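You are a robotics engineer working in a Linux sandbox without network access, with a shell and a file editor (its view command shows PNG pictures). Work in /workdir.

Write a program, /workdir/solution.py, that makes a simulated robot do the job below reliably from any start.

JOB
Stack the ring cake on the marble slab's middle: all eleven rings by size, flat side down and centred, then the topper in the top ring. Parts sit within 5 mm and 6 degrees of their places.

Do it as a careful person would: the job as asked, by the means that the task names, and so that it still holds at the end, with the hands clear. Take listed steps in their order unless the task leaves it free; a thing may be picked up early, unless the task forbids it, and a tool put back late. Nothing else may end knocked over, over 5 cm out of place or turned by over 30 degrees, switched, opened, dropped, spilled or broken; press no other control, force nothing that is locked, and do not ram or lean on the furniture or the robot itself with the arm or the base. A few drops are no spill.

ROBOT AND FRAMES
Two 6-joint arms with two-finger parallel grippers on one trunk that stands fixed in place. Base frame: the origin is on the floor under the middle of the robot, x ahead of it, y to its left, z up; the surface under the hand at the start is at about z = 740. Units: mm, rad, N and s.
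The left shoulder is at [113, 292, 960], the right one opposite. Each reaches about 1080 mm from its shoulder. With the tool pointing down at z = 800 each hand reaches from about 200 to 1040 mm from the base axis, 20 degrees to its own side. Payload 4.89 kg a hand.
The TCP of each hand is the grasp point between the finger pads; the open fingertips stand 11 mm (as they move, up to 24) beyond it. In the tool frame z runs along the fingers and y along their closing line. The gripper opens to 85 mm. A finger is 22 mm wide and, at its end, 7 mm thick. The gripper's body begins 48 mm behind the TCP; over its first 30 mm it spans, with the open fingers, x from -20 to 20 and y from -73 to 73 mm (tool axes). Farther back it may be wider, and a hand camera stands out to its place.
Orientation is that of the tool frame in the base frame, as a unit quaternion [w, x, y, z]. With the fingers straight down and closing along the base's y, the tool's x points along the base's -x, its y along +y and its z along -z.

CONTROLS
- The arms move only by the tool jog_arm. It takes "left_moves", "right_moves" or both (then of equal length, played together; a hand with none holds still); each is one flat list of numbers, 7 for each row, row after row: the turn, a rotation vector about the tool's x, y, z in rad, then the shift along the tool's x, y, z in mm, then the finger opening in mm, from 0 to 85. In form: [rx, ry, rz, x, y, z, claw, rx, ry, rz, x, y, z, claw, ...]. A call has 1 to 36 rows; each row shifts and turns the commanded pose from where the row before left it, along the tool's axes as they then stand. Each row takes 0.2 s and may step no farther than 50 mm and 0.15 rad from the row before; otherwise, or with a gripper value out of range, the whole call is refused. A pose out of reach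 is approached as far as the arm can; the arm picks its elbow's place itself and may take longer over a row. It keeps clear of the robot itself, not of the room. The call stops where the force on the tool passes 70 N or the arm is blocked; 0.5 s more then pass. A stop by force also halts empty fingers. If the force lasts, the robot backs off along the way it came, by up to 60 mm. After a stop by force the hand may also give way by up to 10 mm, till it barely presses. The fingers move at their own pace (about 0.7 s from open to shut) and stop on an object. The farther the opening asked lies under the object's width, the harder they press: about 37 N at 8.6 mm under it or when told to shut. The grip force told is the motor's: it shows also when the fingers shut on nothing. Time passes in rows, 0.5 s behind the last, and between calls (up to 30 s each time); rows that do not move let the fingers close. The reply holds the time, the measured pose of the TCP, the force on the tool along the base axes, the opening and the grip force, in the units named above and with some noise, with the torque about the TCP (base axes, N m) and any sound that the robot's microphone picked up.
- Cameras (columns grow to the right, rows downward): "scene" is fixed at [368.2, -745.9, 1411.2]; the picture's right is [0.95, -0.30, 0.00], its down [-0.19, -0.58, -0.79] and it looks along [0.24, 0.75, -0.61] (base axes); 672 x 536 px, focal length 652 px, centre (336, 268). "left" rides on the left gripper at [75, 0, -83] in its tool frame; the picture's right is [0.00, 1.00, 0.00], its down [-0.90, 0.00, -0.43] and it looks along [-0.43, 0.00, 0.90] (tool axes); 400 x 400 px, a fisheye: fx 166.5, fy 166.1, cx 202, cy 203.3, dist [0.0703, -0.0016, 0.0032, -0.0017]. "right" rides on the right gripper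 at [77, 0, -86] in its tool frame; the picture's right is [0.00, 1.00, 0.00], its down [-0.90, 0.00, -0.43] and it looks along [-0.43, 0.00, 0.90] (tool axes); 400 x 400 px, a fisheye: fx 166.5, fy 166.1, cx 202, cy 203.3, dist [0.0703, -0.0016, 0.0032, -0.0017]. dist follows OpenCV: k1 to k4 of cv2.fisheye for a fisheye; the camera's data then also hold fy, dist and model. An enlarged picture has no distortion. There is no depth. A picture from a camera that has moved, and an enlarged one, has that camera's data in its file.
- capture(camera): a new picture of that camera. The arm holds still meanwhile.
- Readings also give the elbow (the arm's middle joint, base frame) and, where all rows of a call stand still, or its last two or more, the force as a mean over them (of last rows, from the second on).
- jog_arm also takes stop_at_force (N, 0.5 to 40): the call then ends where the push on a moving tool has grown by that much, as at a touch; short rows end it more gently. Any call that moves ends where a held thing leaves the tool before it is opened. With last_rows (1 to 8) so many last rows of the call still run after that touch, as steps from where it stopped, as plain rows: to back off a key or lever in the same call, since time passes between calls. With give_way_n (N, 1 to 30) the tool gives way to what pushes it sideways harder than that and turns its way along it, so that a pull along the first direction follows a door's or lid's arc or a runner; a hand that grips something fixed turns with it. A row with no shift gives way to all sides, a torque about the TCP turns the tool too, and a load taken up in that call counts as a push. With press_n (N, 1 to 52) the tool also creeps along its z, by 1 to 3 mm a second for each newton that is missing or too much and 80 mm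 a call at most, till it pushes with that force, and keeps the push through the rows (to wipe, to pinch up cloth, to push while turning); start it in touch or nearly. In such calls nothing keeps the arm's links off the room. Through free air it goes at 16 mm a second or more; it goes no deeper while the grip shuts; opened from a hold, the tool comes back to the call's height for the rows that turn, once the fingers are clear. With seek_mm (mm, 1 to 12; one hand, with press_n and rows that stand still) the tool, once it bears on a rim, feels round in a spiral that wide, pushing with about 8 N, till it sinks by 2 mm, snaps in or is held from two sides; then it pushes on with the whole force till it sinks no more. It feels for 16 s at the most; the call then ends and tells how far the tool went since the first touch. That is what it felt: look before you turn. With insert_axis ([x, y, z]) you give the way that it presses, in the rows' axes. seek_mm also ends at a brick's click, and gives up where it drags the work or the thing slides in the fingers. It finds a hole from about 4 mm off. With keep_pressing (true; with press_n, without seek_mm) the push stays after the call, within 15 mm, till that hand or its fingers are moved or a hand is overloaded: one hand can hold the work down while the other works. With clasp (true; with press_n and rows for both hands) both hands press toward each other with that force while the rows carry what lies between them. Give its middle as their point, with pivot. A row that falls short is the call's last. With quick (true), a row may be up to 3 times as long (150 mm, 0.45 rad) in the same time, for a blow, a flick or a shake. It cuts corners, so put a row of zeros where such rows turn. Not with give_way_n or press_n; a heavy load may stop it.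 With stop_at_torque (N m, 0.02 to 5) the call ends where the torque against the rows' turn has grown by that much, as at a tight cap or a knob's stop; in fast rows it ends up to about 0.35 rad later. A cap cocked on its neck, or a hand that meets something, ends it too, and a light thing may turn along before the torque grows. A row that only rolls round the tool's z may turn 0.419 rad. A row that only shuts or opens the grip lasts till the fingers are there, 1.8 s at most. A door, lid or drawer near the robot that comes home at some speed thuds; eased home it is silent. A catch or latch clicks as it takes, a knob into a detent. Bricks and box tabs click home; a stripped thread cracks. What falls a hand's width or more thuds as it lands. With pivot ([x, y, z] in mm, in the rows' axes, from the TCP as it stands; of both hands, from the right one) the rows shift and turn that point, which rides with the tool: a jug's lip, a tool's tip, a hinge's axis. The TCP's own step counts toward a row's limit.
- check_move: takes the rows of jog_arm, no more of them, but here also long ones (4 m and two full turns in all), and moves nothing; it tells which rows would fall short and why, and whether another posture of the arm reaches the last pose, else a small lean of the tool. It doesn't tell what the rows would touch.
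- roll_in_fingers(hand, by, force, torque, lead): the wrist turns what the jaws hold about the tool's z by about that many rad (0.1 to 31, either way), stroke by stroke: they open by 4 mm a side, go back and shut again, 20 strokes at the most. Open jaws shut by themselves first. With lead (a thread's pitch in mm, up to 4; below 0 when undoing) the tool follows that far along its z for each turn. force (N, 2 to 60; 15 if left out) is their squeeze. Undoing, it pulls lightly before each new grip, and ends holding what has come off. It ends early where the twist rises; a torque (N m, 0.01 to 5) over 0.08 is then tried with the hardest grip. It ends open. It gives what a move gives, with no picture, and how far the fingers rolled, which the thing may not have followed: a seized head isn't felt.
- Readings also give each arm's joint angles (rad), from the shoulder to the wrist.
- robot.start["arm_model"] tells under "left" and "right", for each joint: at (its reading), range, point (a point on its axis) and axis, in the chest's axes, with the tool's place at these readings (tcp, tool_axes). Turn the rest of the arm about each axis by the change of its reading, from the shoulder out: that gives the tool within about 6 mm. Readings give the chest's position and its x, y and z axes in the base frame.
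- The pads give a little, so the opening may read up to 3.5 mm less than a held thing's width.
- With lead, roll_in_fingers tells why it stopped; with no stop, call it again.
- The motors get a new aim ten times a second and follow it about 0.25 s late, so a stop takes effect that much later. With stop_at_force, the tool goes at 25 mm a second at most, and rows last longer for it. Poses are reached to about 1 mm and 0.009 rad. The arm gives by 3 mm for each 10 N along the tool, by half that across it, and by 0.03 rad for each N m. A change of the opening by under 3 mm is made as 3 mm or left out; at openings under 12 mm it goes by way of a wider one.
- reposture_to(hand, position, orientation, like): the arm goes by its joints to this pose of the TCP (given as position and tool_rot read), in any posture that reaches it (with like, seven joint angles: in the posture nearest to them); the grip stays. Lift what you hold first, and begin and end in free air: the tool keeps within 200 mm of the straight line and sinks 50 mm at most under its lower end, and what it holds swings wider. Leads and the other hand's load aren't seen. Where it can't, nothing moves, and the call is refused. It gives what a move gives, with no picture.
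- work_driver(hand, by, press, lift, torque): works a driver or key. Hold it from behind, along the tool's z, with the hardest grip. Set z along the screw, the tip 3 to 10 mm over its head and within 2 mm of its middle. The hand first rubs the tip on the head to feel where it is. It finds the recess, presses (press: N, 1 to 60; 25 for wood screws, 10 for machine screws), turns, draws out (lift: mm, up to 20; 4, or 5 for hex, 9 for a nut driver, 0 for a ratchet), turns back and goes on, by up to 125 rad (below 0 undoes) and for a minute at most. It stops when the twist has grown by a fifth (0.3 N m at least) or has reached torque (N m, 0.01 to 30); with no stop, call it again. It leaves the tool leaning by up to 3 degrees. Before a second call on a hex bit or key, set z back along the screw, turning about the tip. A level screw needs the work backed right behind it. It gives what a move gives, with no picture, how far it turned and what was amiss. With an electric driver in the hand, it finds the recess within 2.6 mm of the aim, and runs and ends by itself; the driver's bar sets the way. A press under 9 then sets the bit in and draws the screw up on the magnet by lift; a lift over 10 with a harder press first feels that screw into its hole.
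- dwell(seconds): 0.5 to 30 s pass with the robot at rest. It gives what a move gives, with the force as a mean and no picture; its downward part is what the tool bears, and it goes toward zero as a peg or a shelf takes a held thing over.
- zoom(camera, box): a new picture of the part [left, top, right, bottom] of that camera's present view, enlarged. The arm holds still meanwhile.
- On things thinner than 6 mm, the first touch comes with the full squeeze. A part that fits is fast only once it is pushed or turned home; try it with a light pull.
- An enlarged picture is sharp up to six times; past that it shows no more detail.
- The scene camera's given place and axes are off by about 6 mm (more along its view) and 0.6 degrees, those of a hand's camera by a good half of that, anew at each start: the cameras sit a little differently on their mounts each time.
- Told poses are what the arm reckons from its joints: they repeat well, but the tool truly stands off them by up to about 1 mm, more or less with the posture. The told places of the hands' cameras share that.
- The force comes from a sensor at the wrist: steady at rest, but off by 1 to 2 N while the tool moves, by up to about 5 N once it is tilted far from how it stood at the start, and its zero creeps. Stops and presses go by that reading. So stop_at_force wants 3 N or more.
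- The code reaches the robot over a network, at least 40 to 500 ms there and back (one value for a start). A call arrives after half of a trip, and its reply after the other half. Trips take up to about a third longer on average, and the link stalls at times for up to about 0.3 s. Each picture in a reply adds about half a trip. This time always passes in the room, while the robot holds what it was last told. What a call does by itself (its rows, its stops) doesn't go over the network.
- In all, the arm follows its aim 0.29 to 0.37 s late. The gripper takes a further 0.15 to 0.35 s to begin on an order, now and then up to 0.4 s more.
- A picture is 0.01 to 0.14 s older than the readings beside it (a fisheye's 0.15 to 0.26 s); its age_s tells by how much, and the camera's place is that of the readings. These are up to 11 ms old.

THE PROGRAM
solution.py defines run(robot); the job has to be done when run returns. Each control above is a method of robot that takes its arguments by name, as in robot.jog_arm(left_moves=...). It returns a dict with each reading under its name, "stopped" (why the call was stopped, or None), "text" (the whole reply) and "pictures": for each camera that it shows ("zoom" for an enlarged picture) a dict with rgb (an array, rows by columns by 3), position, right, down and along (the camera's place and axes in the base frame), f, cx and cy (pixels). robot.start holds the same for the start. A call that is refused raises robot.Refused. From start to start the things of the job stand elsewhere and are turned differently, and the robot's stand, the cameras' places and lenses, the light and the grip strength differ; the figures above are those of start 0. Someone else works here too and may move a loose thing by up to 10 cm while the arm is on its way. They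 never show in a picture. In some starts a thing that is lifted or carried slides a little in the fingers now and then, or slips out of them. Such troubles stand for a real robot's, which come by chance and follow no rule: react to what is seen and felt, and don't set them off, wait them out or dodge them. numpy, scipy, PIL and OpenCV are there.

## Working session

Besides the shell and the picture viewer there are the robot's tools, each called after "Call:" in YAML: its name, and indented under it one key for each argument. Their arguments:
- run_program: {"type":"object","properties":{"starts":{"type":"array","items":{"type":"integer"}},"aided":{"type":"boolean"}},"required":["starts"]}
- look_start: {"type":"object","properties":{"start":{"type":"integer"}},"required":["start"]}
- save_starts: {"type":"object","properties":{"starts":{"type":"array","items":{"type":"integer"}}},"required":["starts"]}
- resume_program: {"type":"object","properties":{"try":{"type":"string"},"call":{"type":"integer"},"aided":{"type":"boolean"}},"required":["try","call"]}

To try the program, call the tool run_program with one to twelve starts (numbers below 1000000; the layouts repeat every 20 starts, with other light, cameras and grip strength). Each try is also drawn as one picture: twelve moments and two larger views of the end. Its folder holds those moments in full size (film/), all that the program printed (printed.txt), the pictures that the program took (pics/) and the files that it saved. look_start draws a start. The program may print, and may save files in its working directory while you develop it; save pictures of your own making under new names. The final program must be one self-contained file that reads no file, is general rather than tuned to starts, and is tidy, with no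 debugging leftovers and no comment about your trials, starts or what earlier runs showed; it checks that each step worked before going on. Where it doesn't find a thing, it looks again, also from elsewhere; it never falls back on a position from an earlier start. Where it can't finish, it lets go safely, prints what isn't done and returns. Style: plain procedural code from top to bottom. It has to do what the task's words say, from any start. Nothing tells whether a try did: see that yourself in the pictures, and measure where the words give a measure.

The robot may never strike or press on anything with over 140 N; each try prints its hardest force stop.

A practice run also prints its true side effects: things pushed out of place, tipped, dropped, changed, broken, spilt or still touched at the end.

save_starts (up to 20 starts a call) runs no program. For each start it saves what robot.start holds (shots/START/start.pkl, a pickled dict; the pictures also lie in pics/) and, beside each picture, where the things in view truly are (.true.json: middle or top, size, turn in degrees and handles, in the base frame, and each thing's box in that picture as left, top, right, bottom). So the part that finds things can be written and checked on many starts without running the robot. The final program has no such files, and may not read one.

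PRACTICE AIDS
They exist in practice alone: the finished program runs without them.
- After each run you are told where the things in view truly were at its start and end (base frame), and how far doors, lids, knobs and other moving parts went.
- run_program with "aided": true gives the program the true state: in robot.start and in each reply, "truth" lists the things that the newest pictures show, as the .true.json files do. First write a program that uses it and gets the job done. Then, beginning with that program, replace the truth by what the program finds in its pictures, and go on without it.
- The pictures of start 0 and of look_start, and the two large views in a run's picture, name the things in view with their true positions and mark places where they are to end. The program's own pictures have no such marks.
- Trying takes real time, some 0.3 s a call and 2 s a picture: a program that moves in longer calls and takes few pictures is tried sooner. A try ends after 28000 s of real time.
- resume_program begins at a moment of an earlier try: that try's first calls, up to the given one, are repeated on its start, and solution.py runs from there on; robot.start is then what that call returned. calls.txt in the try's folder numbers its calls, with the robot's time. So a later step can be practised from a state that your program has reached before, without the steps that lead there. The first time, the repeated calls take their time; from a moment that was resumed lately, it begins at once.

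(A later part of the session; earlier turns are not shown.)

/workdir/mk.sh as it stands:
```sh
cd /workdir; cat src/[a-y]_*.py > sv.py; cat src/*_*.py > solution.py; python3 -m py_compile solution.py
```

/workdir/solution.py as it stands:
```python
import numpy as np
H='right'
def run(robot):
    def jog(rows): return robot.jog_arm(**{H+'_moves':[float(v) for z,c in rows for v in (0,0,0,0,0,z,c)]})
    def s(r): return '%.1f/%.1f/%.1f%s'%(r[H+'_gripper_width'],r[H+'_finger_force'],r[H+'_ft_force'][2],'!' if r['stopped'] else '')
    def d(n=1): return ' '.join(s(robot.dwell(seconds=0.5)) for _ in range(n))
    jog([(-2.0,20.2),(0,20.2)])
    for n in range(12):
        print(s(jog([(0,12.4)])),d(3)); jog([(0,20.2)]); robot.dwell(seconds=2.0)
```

```bash
cd /workdir && cat src/d_job.py; cat src/z_dev.py
```

```text
# ---------------------------------------------------------------- finding things

def find_slab(robot, hand):
    """Look for the slab from several places. Returns the middle of its top, or None."""
    for x, y in ((600, 0), (750, 0), (450, 0), (600, 200), (600, -200)):
        view = look_at(robot, hand, np.array([x, y, stack_top()]), 220 if stacked else 320)
        score, x, y = circles(view, "pale", SLAB_TOP, [(SLAB_RADIUS, 1)], 0.05)[0]
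        log('  find_slab', score, x, y)
        if score > 0.42:
            return np.array([x, y, SLAB_TOP])
    return None


def calibrate(robot, hand):
    """Find the slab, and from three views of its edge how the camera sits on the hand."""
    for _ in range(3):
        middle = find_slab(robot, hand)
        if middle is None:
            continue
        views = [look_at(robot, hand, middle, distance, half, yaw)
                 for distance, half, yaw in ((200, 95, 1.3), (320, 75, 0.0), (200, 95, -1.3))]

        def shape(values):
            return np.array([*values[6:], SLAB_TOP]), LEVEL, [SLAB_OUTLINE], values[:6]
        values, share = fit(views, "pale", shape, [0] * 6 + [*middle[:2]],
                            [8] * 3 + [0.012] * 3 + [30] * 2, (25, 10, 4, 2.5), 0.015)
        log(hand, 'calib', values[:3], 1000 * values[3:6], 'share', share, err('marble', values[6:]))
        if share > 0.85:
            mounts[hand], slabs[hand] = values[:6], np.array([*values[6:], SLAB_TOP])
            return True
    return False


def view_stack(robot, hand):
    """Look straight down on the slab and note anew where it is. Returns the view, or None."""
    middle = slabs[hand]
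    for _ in range(3):
        view = look_at(robot, hand, middle, 370 + (stack_top() - SLAB_TOP) / 4, 55)
        seen, share = fit_slab(view, middle)
        log('  view_stack', seen - slabs[hand], share, err('marble', seen))
        if share > 0.4 and np.linalg.norm(seen - middle) < 8:
            shift = seen - slabs[hand]
            for each in SIDE if np.linalg.norm(shift) > 4 else [hand]:
                slabs[each] = slabs[each] + shift
            return view
        middle = find_slab(robot, hand)
        if middle is None:
            return None
    return None


def place_of(hand, size):
    """Where the foot of a part belongs. The topper follows the top ring."""
    place = slabs[hand] + RING_HEIGHT * PARTS.index(size) * UP
    return place + stacked[RINGS[-1]] - PEG * UP if size == TOPPER else place


def tilt_of(frame):
    return np.arccos(min(frame[2, 2], 1.0))


def hand_for(spot):
    return "left" if spot[1] > slabs["left"][1] else "right"


def is_stack_top(view, foot):
    """Whether the view shows the stack's top ring in the direction of this foot."""
    eye, top = camera_pose(view)[0], slabs[view["hand"]] + RING_HEIGHT * (len(stacked) - 0.5) * UP
    sight = foot + RING_HEIGHT / 2 * UP - eye
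    return bool(stacked) and np.linalg.norm(eye + sight * (top[2] - eye[2]) / sight[2] - top) < 10


def sightings(views, size, may_lie_high=True):
    """The feet and frames in which the views seem to show this part, the likeliest first."""
    found = []
    raised = [*(SHEET_FLOOR + np.array([12, 24, 40])), stack_top()] if may_lie_high else []
    for view in views:
        for score, spot in candidates(view, size, [SHEET_FLOOR]) + candidates(view, size, raised):
            doubt = min(spot[2] - SHEET_FLOOR, 30) / 150
            if size == TOPPER:
                found.append((score - doubt, spot, LEVEL))
                continue
            foot, frame, wider, share = fit_part([view], size, spot, lean=0.1)
            if share > 0.3 and abs(wider) < 7 and not is_stack_top(view, foot):
                found.append((share - abs(wider) / 20 - doubt, foot, frame))
        if may_lie_high and size != TOPPER:
            leaning = best_tilted([view], size, poses_against_stack(view["hand"], size))
            found += [(score - 0.35, foot, frame) for score, foot, frame in leaning if score > 0.75]
    return [item[1:] for item in best_apart(found)]


def survey(robot, hand, spot):
    surveys[hand] = look_at(robot, hand, np.array([*spot[:2], SLAB_TOP]), 320)


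def inspect(robot, size, spot):
    """Measure a loose part in three views. Returns the upright view, its foot and frame, or None."""
    hand = hand_for(spot)
    for _ in range(2):
        view = look_at(robot, hand, spot, 216, 80)
        poses = sightings([view], size)
        if not poses:
            log('  inspect: nothing at', spot)
            return None
        aimed, spot = spot, poses[0][0]
        if np.linalg.norm((spot - aimed)[:2]) < 20:
            break
    views = [view] + look_aslant(robot, hand, spot, 216)
    if size == TOPPER:
        fits = [fit_part(views, size, foot, rise=20) for foot, _ in poses[:2]]
    else:
        tilted = best_tilted(views, size, poses_around(size, spot))[0][1:]
        fits = [fit_pose(views, size, foot, frame) for foot, frame in poses[:2] + [tilted]]
    foot, frame, wider, share = max(fits, key=lambda result: result[3] - abs(result[2]) / 20)
    log('  inspect', size, hand, foot, 'tilt %.1f wider %.1f share %.2f' % (np.degrees(tilt_of(frame)), wider, share), err3(size, foot, frame))
    if share < (0.6 if tilt_of(frame) < 0.6 else 0.5) or abs(wider) > 4.5:
        return None
    if tilt_of(frame) * size / 2 < 2.5 and abs(foot[2] - SHEET_FLOOR) < 2.5:
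        foot, frame = np.array([*foot[:2], SHEET_FLOOR]), LEVEL
    return view, foot, frame


def lies_flat(hand, size, foot, frame):
    """Whether a part lies level at the height of its place."""
    return tilt_of(frame) * size / 2 < 4.5 and abs(foot[2] - place_of(hand, size)[2]) < 5


def inspect_top(robot, hand, size):
    """Measure a part on top of the stack. Returns the upright view, its foot and frame, or None."""
    view = view_stack(robot, hand)
    if view is None:
        return None
    place = place_of(hand, size)
    views = look_aslant(robot, hand, place, 240)
    if size == TOPPER:
        plan = fit_part([view], size, place)[0]
        foot, frame, wider, share = fit_part(views, size, plan, rise=10)
    else:
        plan, wider, share = fit_hole(view, size, place)
        log('  flat', plan - place, 'wider %.1f share %.2f' % (wider, share), off(size))
        if share < 0.5 or abs(wider) > 4:
            plan = place + fit_icing(views, size, place)[0]
        foot, frame, wider, share = fit_pose(views, size, plan, LEVEL)
    log('  seat', foot - place, 'tilt %.1f wider %.1f share %.2f' % (np.degrees(tilt_of(frame)), wider, share), off(size))
    if share < 0.6 or abs(wider) > 5:
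        return None
    if lies_flat(hand, size, foot, frame):
        return view, np.array([*(plan + foot)[:2] / 2, place[2]]), LEVEL
    return view, foot, frame


def shifted_rings(robot, hand, sizes, most):
    """How far these rings lie off their places, for those that are off by more than most.

    A ring whose icing does not show has slid under the one above, away from the robot.
    """
    middle = slabs[hand] + RING_HEIGHT * len(stacked) / 2 * UP
    views = [look_at(robot, hand, middle, 260, 80, 0.0, aside, 0.57) for aside in (0.48, -0.48)]
    fits = {size: fit_icing(views, size, place_of(hand, size)) for size in sizes}
    log('  sound', ' '.join('%d:%.0f,%.0f/%d' % (d, *f[0][:2], 1000 * f[1]) for d, f in fits.items()))
    return {size: shift if contrast > 0.028 else np.array([22.0, 0.0, 0.0])
            for size, (shift, contrast) in fits.items() if np.linalg.norm(shift) > most}


def locate(robot, size):
    """Find a loose part: where it was seen last, then by looking around anew."""
    spot = last_seen.get(size)
    if spot is None:
        spot = next((foot for foot, _ in sightings(surveys.values(), size, False)), None)
    found = None if spot is None else inspect(robot, size, spot)
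    if found:
        return found
    hands = sorted(SIDE, key=lambda hand: spot is not None and hand != hand_for(spot))
    for ahead, aside in ((0, 170), (40, 300), (-150, 150), (120, 100), (140, 330)):
        for hand in hands:
            survey(robot, hand, slabs[hand][:2] + (ahead, SIDE[hand] * aside))
            for foot, _ in sightings([surveys[hand]], size)[:2]:
                found = inspect(robot, size, foot)
                if found:
                    return found
    return None


# ---------------------------------------------------------------- gripping

def grips_for(size):
    """The grips for a part, the gentlest first. The last one has a finger outside the part.

    A grip gives how far from the part's axis the TCP goes and three openings: clear of the
    part, nearly touching it, and holding it.
    """
    if size == TOPPER:
        return [dict(kind="around", offset=0.0, clear=50.0, near=44.0, tight=34.0)]
    around = dict(kind="around", offset=0.0, clear=size + 14.0, near=size + 6.0, tight=0.8 * size + 5)
    if size < 70:
        return [around]
    hole = np.sqrt((size / 2 - WALL) ** 2 - FINGER_HALF_WIDTH ** 2)
    span, wall = 2 * (hole - FINGER_THICKNESS), size / 2 - hole
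    spread = dict(kind="spread", offset=0.0, clear=span - 13, near=span - 4, tight=span + 8)
    pinches = [dict(kind="pinch", offset=hole + wall / 2, clear=wall + 9, near=wall + 3,
                    tight=17 - size / 50 - extra) for extra in (0, 0.2, 0.2, 0.4, 0.4)]
    if spread["tight"] > 85:
        return pinches
    return [spread] * 6 + [pinches[0] if size > 70 else around]


def axes_along(direction):
    """Fingers down and closing along this direction, with the camera on the robot's side."""
    return pointing_down(np.arctan2(direction[1], direction[0]) % np.pi - np.pi / 2)


def free_direction(view, size, foot, frame, grip, tried):
    """The untried direction from the part's axis in which fingers and hand have the most room.

    A pinch holds best on a lobe of the wall or midway between two.
    """
    hand, offset, opening = view["hand"], grip["offset"], grip["clear"]
    angles = np.radians(np.arange(0, 360, 5))
    if grip["kind"] == "pinch":
        angles = lobe_angle(view, size, foot, frame) + np.radians(np.arange(0, 360, 22.5) - 1)
    outward = np.stack([np.cos(angles), np.sin(angles), 0 * angles], 1)
    across = np.cross(UP, outward)
    depth, side = (grid.ravel() for grid in np.meshgrid(np.arange(0, 27, 2), np.arange(-18, 19, 3)))
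    weight = np.tile(np.where((depth < 17) & (np.abs(side) < 14), 1.0, 0.3), 2)
    if grip["kind"] == "spread":
        depth = depth / 2
    along = np.concatenate([offset + opening / 2 + depth, offset - opening / 2 - depth])
    points = along[:, None] * outward[:, None] + np.tile(side, 2)[:, None] * across[:, None]
    eye, axes = camera_pose(view)
    clutter = 0
    for measure, scale in (("warm", 0.1), ("light", 1.0)):
        seen = sample(view, measure, (foot + points @ frame.T - eye) @ axes)
        clutter += np.nan_to_num(np.minimum(np.abs(seen - np.nanmedian(seen)) / scale, 1), nan=0.3)
    cost = clutter @ weight / weight.sum()
    cost += 0.02 * SIDE[hand] * outward[:, 1] if offset else 0.05 * np.abs(outward[:, 0])
    for direction in tried:
        if offset:
            cost += 0.2 * (outward @ direction < 0.5) + 0.1 * (outward @ direction > np.cos(0.13))
        else:
            cost += np.abs(outward @ direction) > np.cos(0.13)
    for k, direction in enumerate(outward):
        position, axes = foot + frame @ (offset * direction + 20 * UP), frame @ axes_along(direction)
        cost[k] += 3 * (len(stacked) > 0 and stack_clearance(hand, position, axes) < 12)
        cost[k] += max(0, overreach(hand, position + LIFT * frame @ UP, axes)) / 10
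        cost[k] += max(0, SHEET_FLOOR + 50 - (position + HAND_CORNERS[:5] @ axes.T)[:, 2].min()) / 30
    return outward[cost.argmin()]


def let_go(robot, hand, position):
    """Lower a loaded hand gently toward this position, open it and draw it up."""
    grip, up = loaded[hand][0], -aims[hand][1][:, 2]
    st = move(robot, hand, [leg(position + 7 * up, step=5), leg(position, step=2), leg()], stop_at_force=5)
    log('  down', st, aims[hand][0] - position, readings[hand + '_ft_force'], wf(hand))
    move(robot, hand, [leg(opening=grip["clear"]), leg(), leg(aims[hand][0] + 50 * up, step=12)])
    del loaded[hand]


def put_back(robot, hand):
    """Set a part down where it was taken up."""
    _, position, axes = loaded[hand]
    height = max(aims[hand][0][2], position[2])
    move(robot, hand, [leg([*position[:2], height], axes, step=25), leg(position, step=10)])
    let_go(robot, hand, position + (LIFT - 1.5) * axes[:, 2])


def has_slipped(hand):
    """Whether a pinch has lost its ring. The other grips are too light to tell by their force."""
    return loaded[hand][0]["kind"] == "pinch" and readings[hand + "_finger_force"] < 0.6


def settle(robot, hand):
    """Wait until the fingers press steadily."""
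    for _ in range(8):
        before = readings[hand + "_gripper_width"]
        readings.update(robot.dwell(seconds=1.0))
        log('  settle', wf(hand))
        if (abs(readings[hand + "_gripper_width"] - before) < 0.5
                and readings[hand + "_finger_force"] > 0.6):
            return


def squeeze(robot, hand, grip):
    """Tighten a pinch until it is firm, yet short of denting the cake."""
    opening = FIRST_PINCH
    for _ in range(3):
        move(robot, hand, [leg(opening=grip["near"]), leg(opening=opening)] + pause(3))
        replies = [robot.dwell(seconds=0.5) for _ in range(3)]
        excess = np.mean([reply[hand + "_gripper_width"] for reply in replies]) - grip["tight"]
        force = max(reply[hand + "_finger_force"] for reply in replies)
        log('  squeeze', opening, excess + grip["tight"], force)
        if excess < 0.15 or force > 8:
            return
        opening -= min(1.5 * excess, 1.0)


def pick(robot, hand, size, foot, frame, grip, outward):
    """Take a part up. Returns where its foot then lies in the tool's frame, or None."""
    axes, up = frame @ axes_along(outward), frame @ UP
    spot = foot + grip["offset"] * frame @ outward
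    clear, near, tight = grip["clear"], grip["near"], grip["tight"]

    def tips_at(height, opening):
        return spot + (height + tip_reach(opening)) * up

    height = height_of(size)
    if hover(robot, hand, way_to(hand, tips_at(height + 12, clear), axes, clear)):
        return None
    lies_low = foot[2] < SHEET_FLOOR + 3 and tilt_of(frame) < 0.05
    seen, _, wider, share = fit_part([snap(robot, hand, tag='last')], size, foot, frame, (6, 3, 2))
    log('  last', grip['kind'], 'dir %.0f' % np.degrees(np.arctan2(outward[1], outward[0])), phase(size, outward), seen - foot, 'wider %.1f share %.2f' % (wider, share), err(size, seen))
    if lies_low and (share < 0.3 or np.linalg.norm(seen - foot) > 4):
        return None
    move(robot, hand, [leg(tips_at(height + 3, clear))])
    level = 11.0 if size == TOPPER else -5.0 if lies_low else 0.5 if grip["kind"] == "spread" else 2.5
    touched = move(robot, hand, [leg(tips_at(level, clear), step=2), leg()], stop_at_force=4)
    reached = (aims[hand][0] - tips_at(0, clear)) @ up
    log('  floor', touched is not None, reached)
    if touched and reached > max(level, 0) + 3:
        return None
    floor = reached if touched and lies_low else 0.0
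    level = reached + 0.4 if touched else max(level, 0.4)
    position = tips_at(level, min(near, tight))
    move(robot, hand, [leg(tips_at(level, min(clear, tight))), leg(opening=near)])
    if grip["kind"] == "pinch":
        squeeze(robot, hand, grip)
    elif grip["kind"] == "spread":
        move(robot, hand, [leg(position), leg(), leg(opening=tight)])
    else:
        move(robot, hand, [leg(opening=tight)])
        settle(robot, hand)
    stopped = move(robot, hand, [leg(position + 4 * up), leg(position + LIFT * up, step=10)] + pause(3))
    log('  lifted', stopped, wf(hand))
    return None if stopped else axes.T @ (foot + floor * up - position)


def is_held(view, size, grip, held):
    """Whether the part hangs in the fingers as it should."""
    hand = view["hand"]
    if grip["kind"] == "pinch":
        return not has_slipped(hand) and fit_droop(view, size, held) < 0.17
    position, axes = measured_pose(hand)
    foot = position + axes @ held
    seen, frame, _, share = fit_part([view], size, foot, axes @ pointing_down(), (4, 3, 2), 2, 0.05, 1)
    log('  is_held', axes.T @ (seen - foot), 'share', share)
    return share > 0.35 or grip["kind"] == "around" and readings[hand + "_finger_force"] > 0.6


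# ---------------------------------------------------------------- stacking

def carry(robot, hand, size, grip, held):
    """Bring a held part over its seat. Returns the hand's position that seats it, or None."""
    pinched = grip["kind"] == "pinch"
    level = axes_along(aims[hand][1][:, 1])
    # A pinched ring is held with its far side a little raised, and high enough to sag safely.
    axes = level @ turn([-np.sign(held[1]) * 0.045 * pinched, 0, 0])
    margin = 0.45 * size if pinched else 30
    for _ in range(3):
        position = aims[hand][0]
        goal = place_of(hand, size) - axes @ (held * (1, 0, 1)) - level[:, 1] * held[1] + INJECT(size)
        above = goal + margin * UP
        back = (position - above) * (1, 1, 0)
        beside = above + back * min(1, (SLAB_RADIUS + size / 2) / max(np.linalg.norm(back), 1))
        clear = max(position[2], SHEET_FLOOR + 20 + margin + held[2])
        CARRYING(grip)
        stopped = hover(robot, hand, [leg([*position[:2], clear], step=15),
                                      leg([*beside[:2], max(clear, above[2])], step=25),
                                      leg(axes=axes), leg(above, step=20)])
        view = snap(robot, hand, tag='over')
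        log('  over', stopped, wf(hand), inhand(hand, size), off(size))
        if stopped or pinched and not is_held(view, size, grip, held):
            return None
        seen, share = fit_slab(view, slabs[hand], (5, 3, 2.5))
        log('  slab check', seen - slabs[hand], share)
        if share > 0.2 and np.linalg.norm(seen - slabs[hand]) < 4:
            return goal
        if view_stack(robot, hand) is None:
            return None
    return None


def nudge(robot, hand, size, offset, top_offset, give):
    """Slide a ring of the stack onto its place with the pad of one finger, which sinks in by give.

    The other finger goes into the hole of the topmost ring, or beyond a small one.
    """
    miss = np.linalg.norm(offset)
    outward, start = offset / miss, size / 2 + miss + 5
    opening = min(85, start - top_offset @ outward - 7) if PARTS[len(stacked)] >= 70 else 85
    centre = place_of(hand, size) - opening / 2 * outward + (4 + tip_reach(opening)) * UP
    above = np.array([*(centre + start * outward)[:2], stack_top() + 55])
    hover(robot, hand, way_to(hand, above, axes_along(outward), opening))
    if not move(robot, hand, [leg(centre + start * outward, step=5)], stop_at_force=4):
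        move(robot, hand, [leg(centre + (size / 2 - give) * outward, step=2), leg()], stop_at_force=8)
    log('  nudged', readings['stopped'], readings[hand + '_ft_force'])
    clear = aims[hand][0] + 3 * outward
    move(robot, hand, [leg(clear), leg([*clear[:2], above[2]], step=15)])


def straighten(robot, hand, top_offset):
    """Push back a ring that has shifted under the topmost part. Returns whether there was one."""
    shifted = stacked and shifted_rings(robot, hand, list(stacked)[-2:], 4.5)
    if shifted:
        size = max(shifted)
        log('  STRAIGHTEN', size, off(size))
        nudge(robot, hand, size, shifted[size], top_offset, 0.015 * size)
        stacked[size] = np.zeros(3)
    return bool(shifted)


def take_up(robot, size, found):
    """Lift a part with a grip not tried yet. Returns where its foot lies in the tool's frame, or None."""
    view, foot, frame = found
    hand, grips = view["hand"], grips_for(size)
    tried = [way for spot, way in attempts.setdefault(size, []) if np.linalg.norm(spot - foot) < 15]
    grip = grips[len(tried) % len(grips)]
    outward = free_direction(view, size, foot, frame, grip, tried)
    attempts[size].append((foot, outward))
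    held = pick(robot, hand, size, foot, frame, grip, outward)
    if held is None:
        move(robot, hand, [leg(opening=grip["clear"])])
        return None
    loaded[hand] = (grip, *aims[hand][:2])
    view = snap(robot, hand, tag='held')
    log('  held', inhand(hand, size), 'expected', held)
    if not is_held(view, size, grip, held):
        log('  PUT BACK')
        put_back(robot, hand)
        return None
    return held


def set_on_stack(robot, hand, size, held):
    grip = loaded[hand][0]
    goal = carry(robot, hand, size, grip, held)
    if goal is not None:
        let_go(robot, hand, goal + 3.5 * UP)
    elif has_slipped(hand):
        log('  LOST')
        move(robot, hand, [leg(opening=grip["clear"])])
        del loaded[hand]
    else:
        log('  PUT BACK')
        put_back(robot, hand)


def add_part(robot, size):
    """Put one part on the stack, trying again whenever a step fails. Returns whether it sits there."""
    hand, pushed = None, None
    repairs, nudges, give = 0, 0, 0.012 * size
    for _ in range(24):
        on_place = hand and inspect_top(robot, hand, size)
        found = on_place or locate(robot, size)
        if not found:
            return False
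        view, foot, frame = found
        hand, last_seen[size] = view["hand"], foot
        offset = (foot - place_of(hand, size)) * (1, 1, 0)
        miss = np.linalg.norm(offset)
        seated = miss < 25 and lies_flat(hand, size, foot, frame)
        if seated and repairs < 4 and straighten(robot, hand, offset):
            repairs += 1
        elif seated and on_place and miss < (2.8 if nudges < 4 and size != TOPPER else 4):
            stacked[size] = offset
            return True
        elif seated and size != TOPPER:
            if nudges:
                give += np.clip(offset @ pushed, -2, 2)
            pushed = offset / miss
            nudge(robot, hand, size, offset, offset, give)
            nudges += 1
        else:
            held = take_up(robot, size, found)
            if held is not None:
                set_on_stack(robot, hand, size, held)
            elif foot[2] < SLAB_TOP + 5:
                hand = None
    return False


def build_cake(robot):
    """Stack all parts. Returns what went wrong, or None."""
    for hand in ("right", "left"):
        if not calibrate(robot, hand):
            return "the marble slab was not found"
        survey(robot, hand, slabs[hand][:2] + (40, SIDE[hand] * 290))
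    for size in PARTS:
        log('==', size)
        if not add_part(robot, size):
            log('GAVE UP')
            return "a part could not be found or seated"
    shifted = shifted_rings(robot, "right", RINGS, 5)
    if shifted:
        return f"the rings of {', '.join(map(str, shifted))} mm seem to sit off centre"
    return None


def run(robot):
    readings.update(robot.start)
    for hand in SIDE:
        aims[hand] = (*measured_pose(hand), 85.0)
        mounts[hand] = np.zeros(6)
    try:
        problem = build_cake(robot)
    except robot.Refused as refusal:
        problem = f"a call was refused ({refusal})"
    for hand in SIDE:
        try:
            if hand in loaded:
                put_back(robot, hand)
            park(robot, hand)
        except robot.Refused as refusal:
            print(f"The {hand} hand could not be drawn back: {refusal}")
    print(f"Not finished: {problem}." if problem else "The cake is stacked.")
    for size in PARTS:
        if size not in stacked:
            print("Not stacked:", "the topper" if size == TOPPER else f"the {size} mm ring")


# ================================================================ development only
import pickle
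np.set_printoptions(precision=1, suppress=True, linewidth=200)
LOG = open('log.txt', 'w'); TRUTH = {}; SHOTS = []
def log(*a): print(*[('%.2f' % v if isinstance(v, float) else v) for v in a], file=LOG, flush=True)
def learn(reply):
    for t in reply.get('truth', []):
        if t['name'] == 'cake ring': TRUTH[int(np.ceil(max(t['size'][:2]) / 10 - 0.15) * 10)] = t
        elif t['name'].startswith('choc'): TRUTH[TOPPER] = t
        else: TRUTH[t['name'].split()[0]] = t
def err(size, foot):
    return 'err %s' % (foot[:2] - TRUTH[size]['centre'][:2]) if size in TRUTH else ''
def phase(size, u):
    return 'ph %.0f' % ((np.degrees(np.arctan2(u[1], u[0])) - TRUTH[size]['yaw'] + 11.25) % 22.5 - 11.25) if size in TRUTH else ''
def wf(h): return 'w%s F%s' % (readings[h + '_gripper_width'], readings[h + '_finger_force'])
def inhand(h, size):
    if size not in TRUTH: return ''
    t = TRUTH[size]; p, R, _ = aims[h]
    return 'true %s tilt %s size %s' % (R.T @ (t['centre'] - p), t['tilt'], t['size'])
def off(size):
    if size not in TRUTH: return ''
    t = TRUTH[size]
    return 'off %s z %s tilt %s' % (np.subtract(t['centre'][:2], TRUTH['marble']['centre'][:2]), t['foot_top_z'], t['tilt'])
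class Spy:
    def __init__(self, robot): self.robot = robot
    def __getattr__(self, name):
        thing = getattr(self.robot, name)
        if name not in ('capture', 'zoom'): return thing
        def call(**kw):
            reply = thing(**kw); learn(reply); return reply
        return call
_snap = snap
def snap(robot, hand, half=None, tag=''):
    import inspect as I
    view = _snap(robot, hand, half)
    SHOTS.append(dict(tag=tag or '/'.join(f.function for f in I.stack()[1:3]), hand=hand, pic={k: v for k, v in view.items() if k not in ('warm', 'pale', 'cocoa', 'light', 'amber')},
                      aim=aims[hand], pose=measured_pose(hand), mount=mounts[hand], slab=slabs.get(hand), stacked=dict(stacked), truth=dict(TRUTH),
                      w=readings[hand + '_gripper_width'], F=readings[hand + '_finger_force']))
    return view
_run = run
def run(robot):
    learn(robot.start)
    try: _run(Spy(robot))
    finally:
        log('clock', readings['clock'], 'pictures', len(SHOTS))
        pickle.dump(SHOTS, open('shots.pkl', 'wb'))
RNG = np.random.default_rng(1)
def INJECT(size): return np.zeros(3)
def err3(size, foot, frame):
    if size not in TRUTH: return ''
    t = TRUTH[size]; h = TOPPER_HEIGHT if size == TOPPER else RING_HEIGHT
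    return 'err %s tt %s' % (foot + frame @ UP * h / 2 - t['centre'], t['tilt'])
DROP = dict(p=0.0, grip=None)
def CARRYING(grip):
    if RNG.random() < DROP['p']: DROP['grip'] = grip
def spy_jog(self, **kw):
    grip, DROP['grip'] = DROP['grip'], None
    if grip:
        key = [k for k in kw if k.endswith('_moves')][0]; rows = np.array(kw[key]).reshape(-1, 7)
        k = RNG.integers(0, len(rows) - 4); log('  INJECTED drop at row', k, 'of', len(rows))
        rows[k:k + 4, 6] = grip['near']; kw[key] = [float(v) for v in rows.ravel()]
    return self.robot.jog_arm(**kw)
Spy.jog_arm = spy_jog
_move = move
def move(robot, hand, legs, **options):
    st = _move(robot, hand, legs, **options)
    if st and 'as much as was asked' not in st and 'left the tool' not in st:
        import inspect as I
        log('  MOVE FAILED in', I.stack()[1].function, st[:150], aims[hand][0], readings['text'][:300].replace('\n', ' '))
    return st
OFF = dict(p=0.0)
def INJECT(size):
    if size == TOPPER or RNG.random() >= OFF['p']: return np.zeros(3)
    a, r = RNG.uniform(0, 6.3), RNG.uniform(3, 8); log('  INJECTED offset', r * np.array([np.cos(a), np.sin(a)]))
    return r * np.array([np.cos(a), np.sin(a), 0])
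_run2 = run
def run(robot):
    global RNG
    RNG = np.random.default_rng(int(abs(sum(robot.start['left_position']) * 10)))
    _run2(robot)
SHIFT = dict(p=0.0, now=None, sizes=[], r=(6, 14))
_INJECT = INJECT
def INJECT(size):
    if size in SHIFT['sizes'] or size != TOPPER and RNG.random() < SHIFT['p']:
        if size in SHIFT['sizes']: SHIFT['sizes'].remove(size)
        a, r = RNG.uniform(0, 6.3), RNG.uniform(*SHIFT['r']); log('  INJECTED shift', r * np.array([np.cos(a), np.sin(a)])); SHIFT['now'] = size
        return r * np.array([np.cos(a), np.sin(a), 0])
    return _INJECT(size)
_inspect_top = inspect_top
def inspect_top(robot, hand, size):
    found = _inspect_top(robot, hand, size)
    if SHIFT['now'] == size:
        SHIFT['now'] = None
        if abs(TRUTH[size]['foot_top_z'][0] - place_of(hand, size)[2]) > 3: return found
        SHIFT['skip'] = bool(stacked)
        return dict(hand=hand), place_of(hand, size), LEVEL
    return found

_straighten = straighten
def straighten(robot, hand, o):
    return False if SHIFT.pop('skip', 0) else _straighten(robot, hand, o)
```

```bash
cd /workdir && cat t60.py; echo ------; cat t61.py; echo ------; cat exp_drop.py; echo -----; cat sm.sh lg.sh rs.py; sh lg.sh 092_start210 | grep FAILED | cut -c1-420
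```

```text
import pickle,glob,numpy as np,cv2
from sv import *
def cases(pattern='runs/091_*'):
    out=[]
    for r in sorted(glob.glob(pattern)):
        S=pickle.load(open(r+'/shots.pkl','rb'))
        for i,s in enumerate(S[:-2]):
            if S[i+1]['tag'].endswith('look_aslant') and S[i+2]['tag'].endswith('look_aslant') and not s['tag'].endswith('look_aslant') and TOPPER in s['truth']:
                out.append((r,S[i:i+3]))
    return out
def load(shots):
    h=shots[0]['hand']; mounts[h]=shots[0]['mount']; slabs[h]=shots[0]['slab']; stacked.clear(); stacked.update(shots[0]['stacked'])
    return [view_of(s['pic'],h) for s in shots]
def pix(v,P):
    e,A=camera_pose(v); q=(np.array(P,float)-e)@A; return np.stack([v['cx']-.5+v['f']*q[...,0]/q[...,2],v['cy']-.5+v['f']*q[...,1]/q[...,2]],-1)
if __name__=='__main__':
    T=[]
    for r,sh in cases():
        V=load(sh); t=sh[0]['truth'][TOPPER]; col=[]
        for v in V:
            u,w=pix(v,t['centre']); c=cv2.getRectSubPix(np.ascontiguousarray(v['rgb']),(110,110),(u,w)); m=cv2.getRectSubPix(v['cocoa'],(110,110),(u,w))
            col+= [c, np.dstack([np.clip(128+400*m,0,255).astype(np.uint8)]*3)]
        T.append(np.vstack(col)); cv2.putText(T[-1],str(t['tilt']),(2,12),0,.45,(0,0,255))
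    cv2.imwrite('/tmp/top.png',np.hstack(T)[...,::-1])
------
import sys,time
from t60 import *
import sv
sv.log=lambda *a:None
np.set_printoptions(precision=1,suppress=True,linewidth=200)
for r,sh in cases():
    V=load(sh); t=sh[0]['truth'][TOPPER]
    spot=sightings(V[:1],TOPPER)[0][0]; t0=time.time()
    o=[]
    for k in range(3):
        sc,foot,fr=best_tilted(V,TOPPER,poses_around(TOPPER,spot))[0]; a=fr[:,2]
        o.append('%.2f tilt %3.0f dir %4.0f %s'%(sc,np.degrees(tilt_of(fr)),np.degrees(np.arctan2(a[1],a[0])),foot+21.5*a-t['centre']))
    print(r[-3:],t['tilt'],spot+20*UP-t['centre'],' | '.join(o),'%.1fs'%((time.time()-t0)/3))
------

def build_cake(robot):
    hand = 'right'
    calibrate(robot, hand); slabs['left'] = slabs[hand]; mounts['left'] = np.zeros(6)
    survey(robot, hand, slabs[hand][:2] + (40, -290))
    found = locate(robot, TOPPER); view, foot, frame = found
    grip = grips_for(TOPPER)[0]
    take_up(robot, TOPPER, found); del loaded[hand]
    for n, h in enumerate(RNG.permutation([35, 80, 130, 200, 230])):
        p = np.array([slabs[hand][0] - 150 + RNG.uniform(-20, 20), slabs[hand][1] - RNG.uniform(100, 250), 780 + h])
        move(robot, hand, way_to(hand, p, pointing_down()))
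        v = RNG.normal(0, 1, 3) * (1, 1, 0); v *= 20 / np.linalg.norm(v)
        move(robot, hand, [leg(p + v * k, opening=None if k < 2 else 50) for k in range(1, 7)]); robot.dwell(seconds=3)
        snap(robot, hand); learn(robot.capture(camera='scene')); t = TRUTH[TOPPER]
        print(h, 'moved', np.subtract(t['centre'], p + 4 * v)[:2], 'z', t['centre'][2], t['foot_top_z'], 'tilt', t['tilt'], 'yaw', t['yaw'])
        spot = np.array([*t['centre'][:2], 741.])
        if t['centre'][2] < 700: break
        look_at(robot, hand, spot, 216, 80); look_aslant(robot, hand, spot, 216)
        a = RNG.uniform(0, 3.14) if t['tilt'] < 5 else np.radians(t['yaw'])
        z = t['foot_top_z'][0]
        move(robot, hand, way_to(hand, np.array([*spot[:2], 900]), pointing_down(), 70) + [leg([*spot[:2], z + 28], step=10), leg(opening=30), leg([*spot[:2], 850], step=10)])
-----
for r in runs/$1_*; do r=${r#runs/}; printf "$r "; sh lg.sh $r | awk '/^==/{printf " %s:", $2} /inspect/{printf "i"} /^ last/{printf "P"} /PUT BACK/{printf "b"} /LOST/{printf "L"} /STRAIGHTEN/{printf "S"} /INJECTED shift/{printf "#"} /LEFT/{printf "l"} /nudged/{printf "n"} /^ seat/{printf "s"} /^ flat/{printf "f"} /^ over/{printf "o"} /INJECTED drop/{printf "*"} /INJECTED off/{printf "+"} /MOVE FAILED/{printf "!"} /GAVE/{printf " GAVEUP"}' | sed 's/iPofs\( \|$\)/.\1/g'; echo; done
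# lg.sh run [from-size [to-size]]
awk -v a="== $2" -v b="== $3" 'BEGIN{p=(a=="== ")} $0==a{p=1} $0==b{p=0} p' runs/$1/log.txt | grep -v "view_stack\|slab check\|droop\|settle\|  floor\|lifted None\|find_slab" | sed 's/stopped in row \([0-9]*\) ([a-z]* hand): the force on the tool changed.*went/TOUCH\1/; s/stopped in row \([0-9]*\) ([a-z]* hand): the held thing left the tool; the commanded pose is now the measured one/LEFT\1/; s/size \[[^]]*\]//; s/expected.*//; s/  */ /g' | cut -c1-125
"""rs.py run shot-tag-index  ->  prints python that restores the program's state (dev only)"""
import pickle,sys,numpy as np
S=pickle.load(open(f'runs/{sys.argv[1]}/shots.pkl','rb'))
if len(sys.argv)<3:
    print(' '.join(f"{i}:{s['tag'].split('/')[-1][:9]}" for i,s in enumerate(S))); sys.exit()
k=int(sys.argv[2]); print("def restore(robot):\n    readings.update(robot.start)")
for h in ('left','right'):
    s=[s for s in S[:k+1] if s['hand']==h][-1]
    print(f"    mounts['{h}']=np.array({s['mount'].tolist()}); slabs['{h}']=np.array({s['slab'].tolist()})")
    print(f"    aims['{h}']=(*measured_pose('{h}'),85.0)")
s=S[k]; h=s['hand']
print(f"    aims['{h}']=(np.array({s['aim'][0].tolist()}),np.array({s['aim'][1].tolist()}),{s['aim'][2]})")
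print("    stacked.update({"+','.join(f"{d}:np.array({v.tolist()})" for d,v in s['stacked'].items())+"})")
print("""def tell(robot, tag, sizes):
    learn(robot.capture(camera='scene')); m=np.array(TRUTH['marble']['centre'])
    print(tag, '; '.join('%d %s y%d t%d'%(d,np.array(TRUTH[d]['centre'])-m,TRUTH[d]['yaw'],TRUTH[d]['tilt']) for d in sizes))""")
 MOVE FAILED in hover the pose was not reached [793.9 84.5 962.5] clock: 12.1 left_position: [449.9, 400.0, 999.9] left_tool_
 MOVE FAILED in hover the pose was not reached [ 891.9 -130.5 891.9] clock: 364.0 left_position: [451.8, 470.8, 1002.5] left_
```

```bash
cd /workdir && sh mk.sh && python3 t61.py 2>&1 | grep -v Warn | cut -c1-200; python3 t60.py; sh lg.sh 092_start210 | grep -B6 -A6 "891.9" | cut -c1-140; grep -h "FAILED" runs/092_start210/log.txt | cut -c1-500
```

```text
  farthest = np.argmax(along * heights + np.sqrt(1 - along ** 2) * radii, 2, keepdims=True)
201 0 [ 0.5 -0.2 -1. ] 0.88 tilt   2 dir -132 [ 1.4 -0.8  1. ] | 0.90 tilt   5 dir  130 [ 0.5 -0.2  1.9] | 0.87 tilt  13 dir -118 [ 0.6 -1.2  1.3] 0.8s
201 138 [-0.3  2.6  6. ] 0.58 tilt  43 dir  117 [  1.8 -16.9  -9.2] | 0.56 tilt  73 dir  104 [  0.6 -11.5  -5.1] | 0.55 tilt  48 dir  108 [-0.2 -6.9  1.7] 0.8s
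201 102 [-1.  1.  7.] 0.93 tilt 108 dir  -85 [ 0.2 -1.7 -1.7] | 0.94 tilt 109 dir  -85 [ 0.  -2.1 -0.4] | 0.94 tilt 108 dir  -86 [-0.2 -1.8 -1.1] 0.8s
201 102 [ 0.  -0.8  7. ] 0.87 tilt 104 dir   96 [ 0.6 -0.1 -1.5] | 0.87 tilt 103 dir   95 [ 0.4  0.1 -1.6] | 0.87 tilt 100 dir   96 [ 0.1  0.3 -1.5] 0.9s
201 138 [ 0.9 -1.1  6. ] 0.93 tilt 155 dir  -35 [ 2.7 -2.1 -3.9] | 0.93 tilt 155 dir  -24 [ 2.6 -2.5 -3.6] | 0.93 tilt 154 dir  -32 [ 2.6 -2.8 -3.5] 0.8s
201 53 [ 0.4 -0.4  5. ] 0.74 tilt 161 dir  -93 [-0.4 -6.9 -6.8] | 0.75 tilt 164 dir  -60 [ 0.1 -6.3 -7. ] | 0.75 tilt 162 dir  -64 [ 0.2 -6.2 -6.7] 0.8s
210 0 [-0.3 -1.7 -1. ] 0.97 tilt   9 dir -153 [-1.5 -1.4  2.2] | 0.97 tilt   3 dir -179 [-0.6 -1.5  0.8] | 0.96 tilt   9 dir  -84 [-0.8 -1.9  0.7] 0.8s
210 0 [-1.7 -1.3  3. ] 0.93 tilt 162 dir  -23 [ 0.6 -1.5 -5.7] | 0.93 tilt   8 dir  -30 [-0.7 -1.1  0.9] | 0.93 tilt   2 dir  127 [-1.4 -0.5  1.6] 0.7s
210 102 [-1.  -0.1  7. ] 0.97 tilt 106 dir  -72 [-0.6 -2.1 -0.7] | 0.97 tilt 105 dir  -72 [-0.5 -2.3 -0.7] | 0.97 tilt 109 dir  -71 [-0.2 -2.3 -0.8] 0.7s
210 102 [-1.2  1.   7. ] 0.92 tilt 100 dir  -84 [ 0.2 -1.  -0.8] | 0.91 tilt 101 dir  -84 [-0.1 -1.2 -0.4] | 0.92 tilt 105 dir  -85 [ 0.2 -1.3 -1.4] 0.7s
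210 53 [-1.3  0.3  5. ] 0.94 tilt  38 dir  -86 [-0.4 -1.4  1.2] | 0.94 tilt  38 dir  -90 [-0.6 -1.7  1.2] | 0.94 tilt  42 dir  -80 [-0.2 -1.5  1. ] 0.7s
210 102 [-2.7 -1.   7. ] 0.97 tilt 106 dir   24 [-0.4 -0.4 -0.3] | 0.97 tilt 105 dir   24 [-0.3 -0.3 -0.3] | 0.97 tilt 105 dir   25 [-0.1 -0.5 -0.9] 0.7s
215 0 [ 1.4 -0.5 -1. ] 0.88 tilt   5 dir  126 [ 1.  -0.7  0.4] | 0.87 tilt   4 dir -170 [ 0.7 -1.1  0.7] | 0.88 tilt   7 dir  142 [ 0.7 -0.4  1.2] 0.8s
215 138 [-0.9 -3.3  6. ] 0.46 tilt  97 dir  -66 [ 5.1  6.4 -4.3] | 0.46 tilt  95 dir  -69 [ 4.8  5.  -3.1] | 0.45 tilt  98 dir  -65 [ 4.1  5.3 -3.4] 0.7s
215 138 [ 0.3 -1.3  6. ] 0.93 tilt 143 dir   83 [ 0.4  0.1 -2. ] | 0.93 tilt 144 dir   87 [ 0.3  0.1 -1.8] | 0.93 tilt 142 dir   83 [ 0.5  0.2 -1.8] 0.7s
215 102 [ 1.3 -1.   3. ] 0.84 tilt  95 dir -103 [ 0.3 -2.1 -0.7] | 0.84 tilt 100 dir -100 [ 0.6 -2.3 -0.4] | 0.84 tilt  99 dir -103 [ 0.4 -2.4 -0.8] 0.7s
215 102 [-0.1  0.7  7. ] 0.84 tilt 105 dir  -89 [-0.1 -1.1 -1.1] | 0.84 tilt 104 dir  -90 [ 0.  -0.9 -0.2] | 0.83 tilt 163 dir  -34 [ 1.4  0.4 -5.4] 0.7s
 over None w79.4 F0.1 
 down None [0. 0. 0.] [0.3, -0.2, -0.2] w79.4 F0.1
 flat [0.3 0.3 0. ] wider 0.5 share 1.00 
 seat [ 0.4 -0.4 -0.7] tilt 0.3 wider 0.3 share 1.00 
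 sound 140:0,0/77 130:1,0/89
== 110
 MOVE FAILED in hover the pose was not reached [ 891.9 -130.5 891.9] clock: 364.0 left_position: [451.8, 470.8, 1002.5] left_
 inspect 110 right [ 862.9 -122. 744.2] tilt 0.3 wider 0.1 share 1.00 
 last spread dir 90 [0.7 0.5 0. ] wider 0.9 share 0.66 
 held 
 is_held [-0. 0.5 -0. ] share 0.70
 over None w70.0 F0.1 
 down None [0. 0. 0.] [0.0, 0.0, -0.3] w70.0 F0.0
  MOVE FAILED in hover the pose was not reached [793.9  84.5 962.5] clock: 12.1 left_position: [449.9, 400.0, 999.9] left_tool_rot: [0.0, 0.001, 1.0, 0.001] left_ft_force: [0.2, -0.1, 0.0] left_moment: [0.04, 0.03, 0.02] left_gripper_width: 85.0 left_finger_force: 0.1 left_joint angles: [-0.298, -0.244, 0.0, 2.155, 1.911, 1.573, -0.3] left_elbow: [-36.1, 383.0, 1371
  MOVE FAILED in hover the pose was not reached [ 891.9 -130.5  891.9] clock: 364.0 left_position: [451.8, 470.8, 1002.5] left_tool_rot: [0.001, 0.001, 1.0, 0.003] left_ft_force: [-0.1, 0.6, -0.3] left_moment: [-0.06, -0.02, -0.01] left_gripper_width: 85.0 left_finger_force: 0.1 left_joint angles: [-0.473, -0.236, 0.0, 2.143, 1.911, 1.574, -0.475] left_elbow: [-24.8, 3
```

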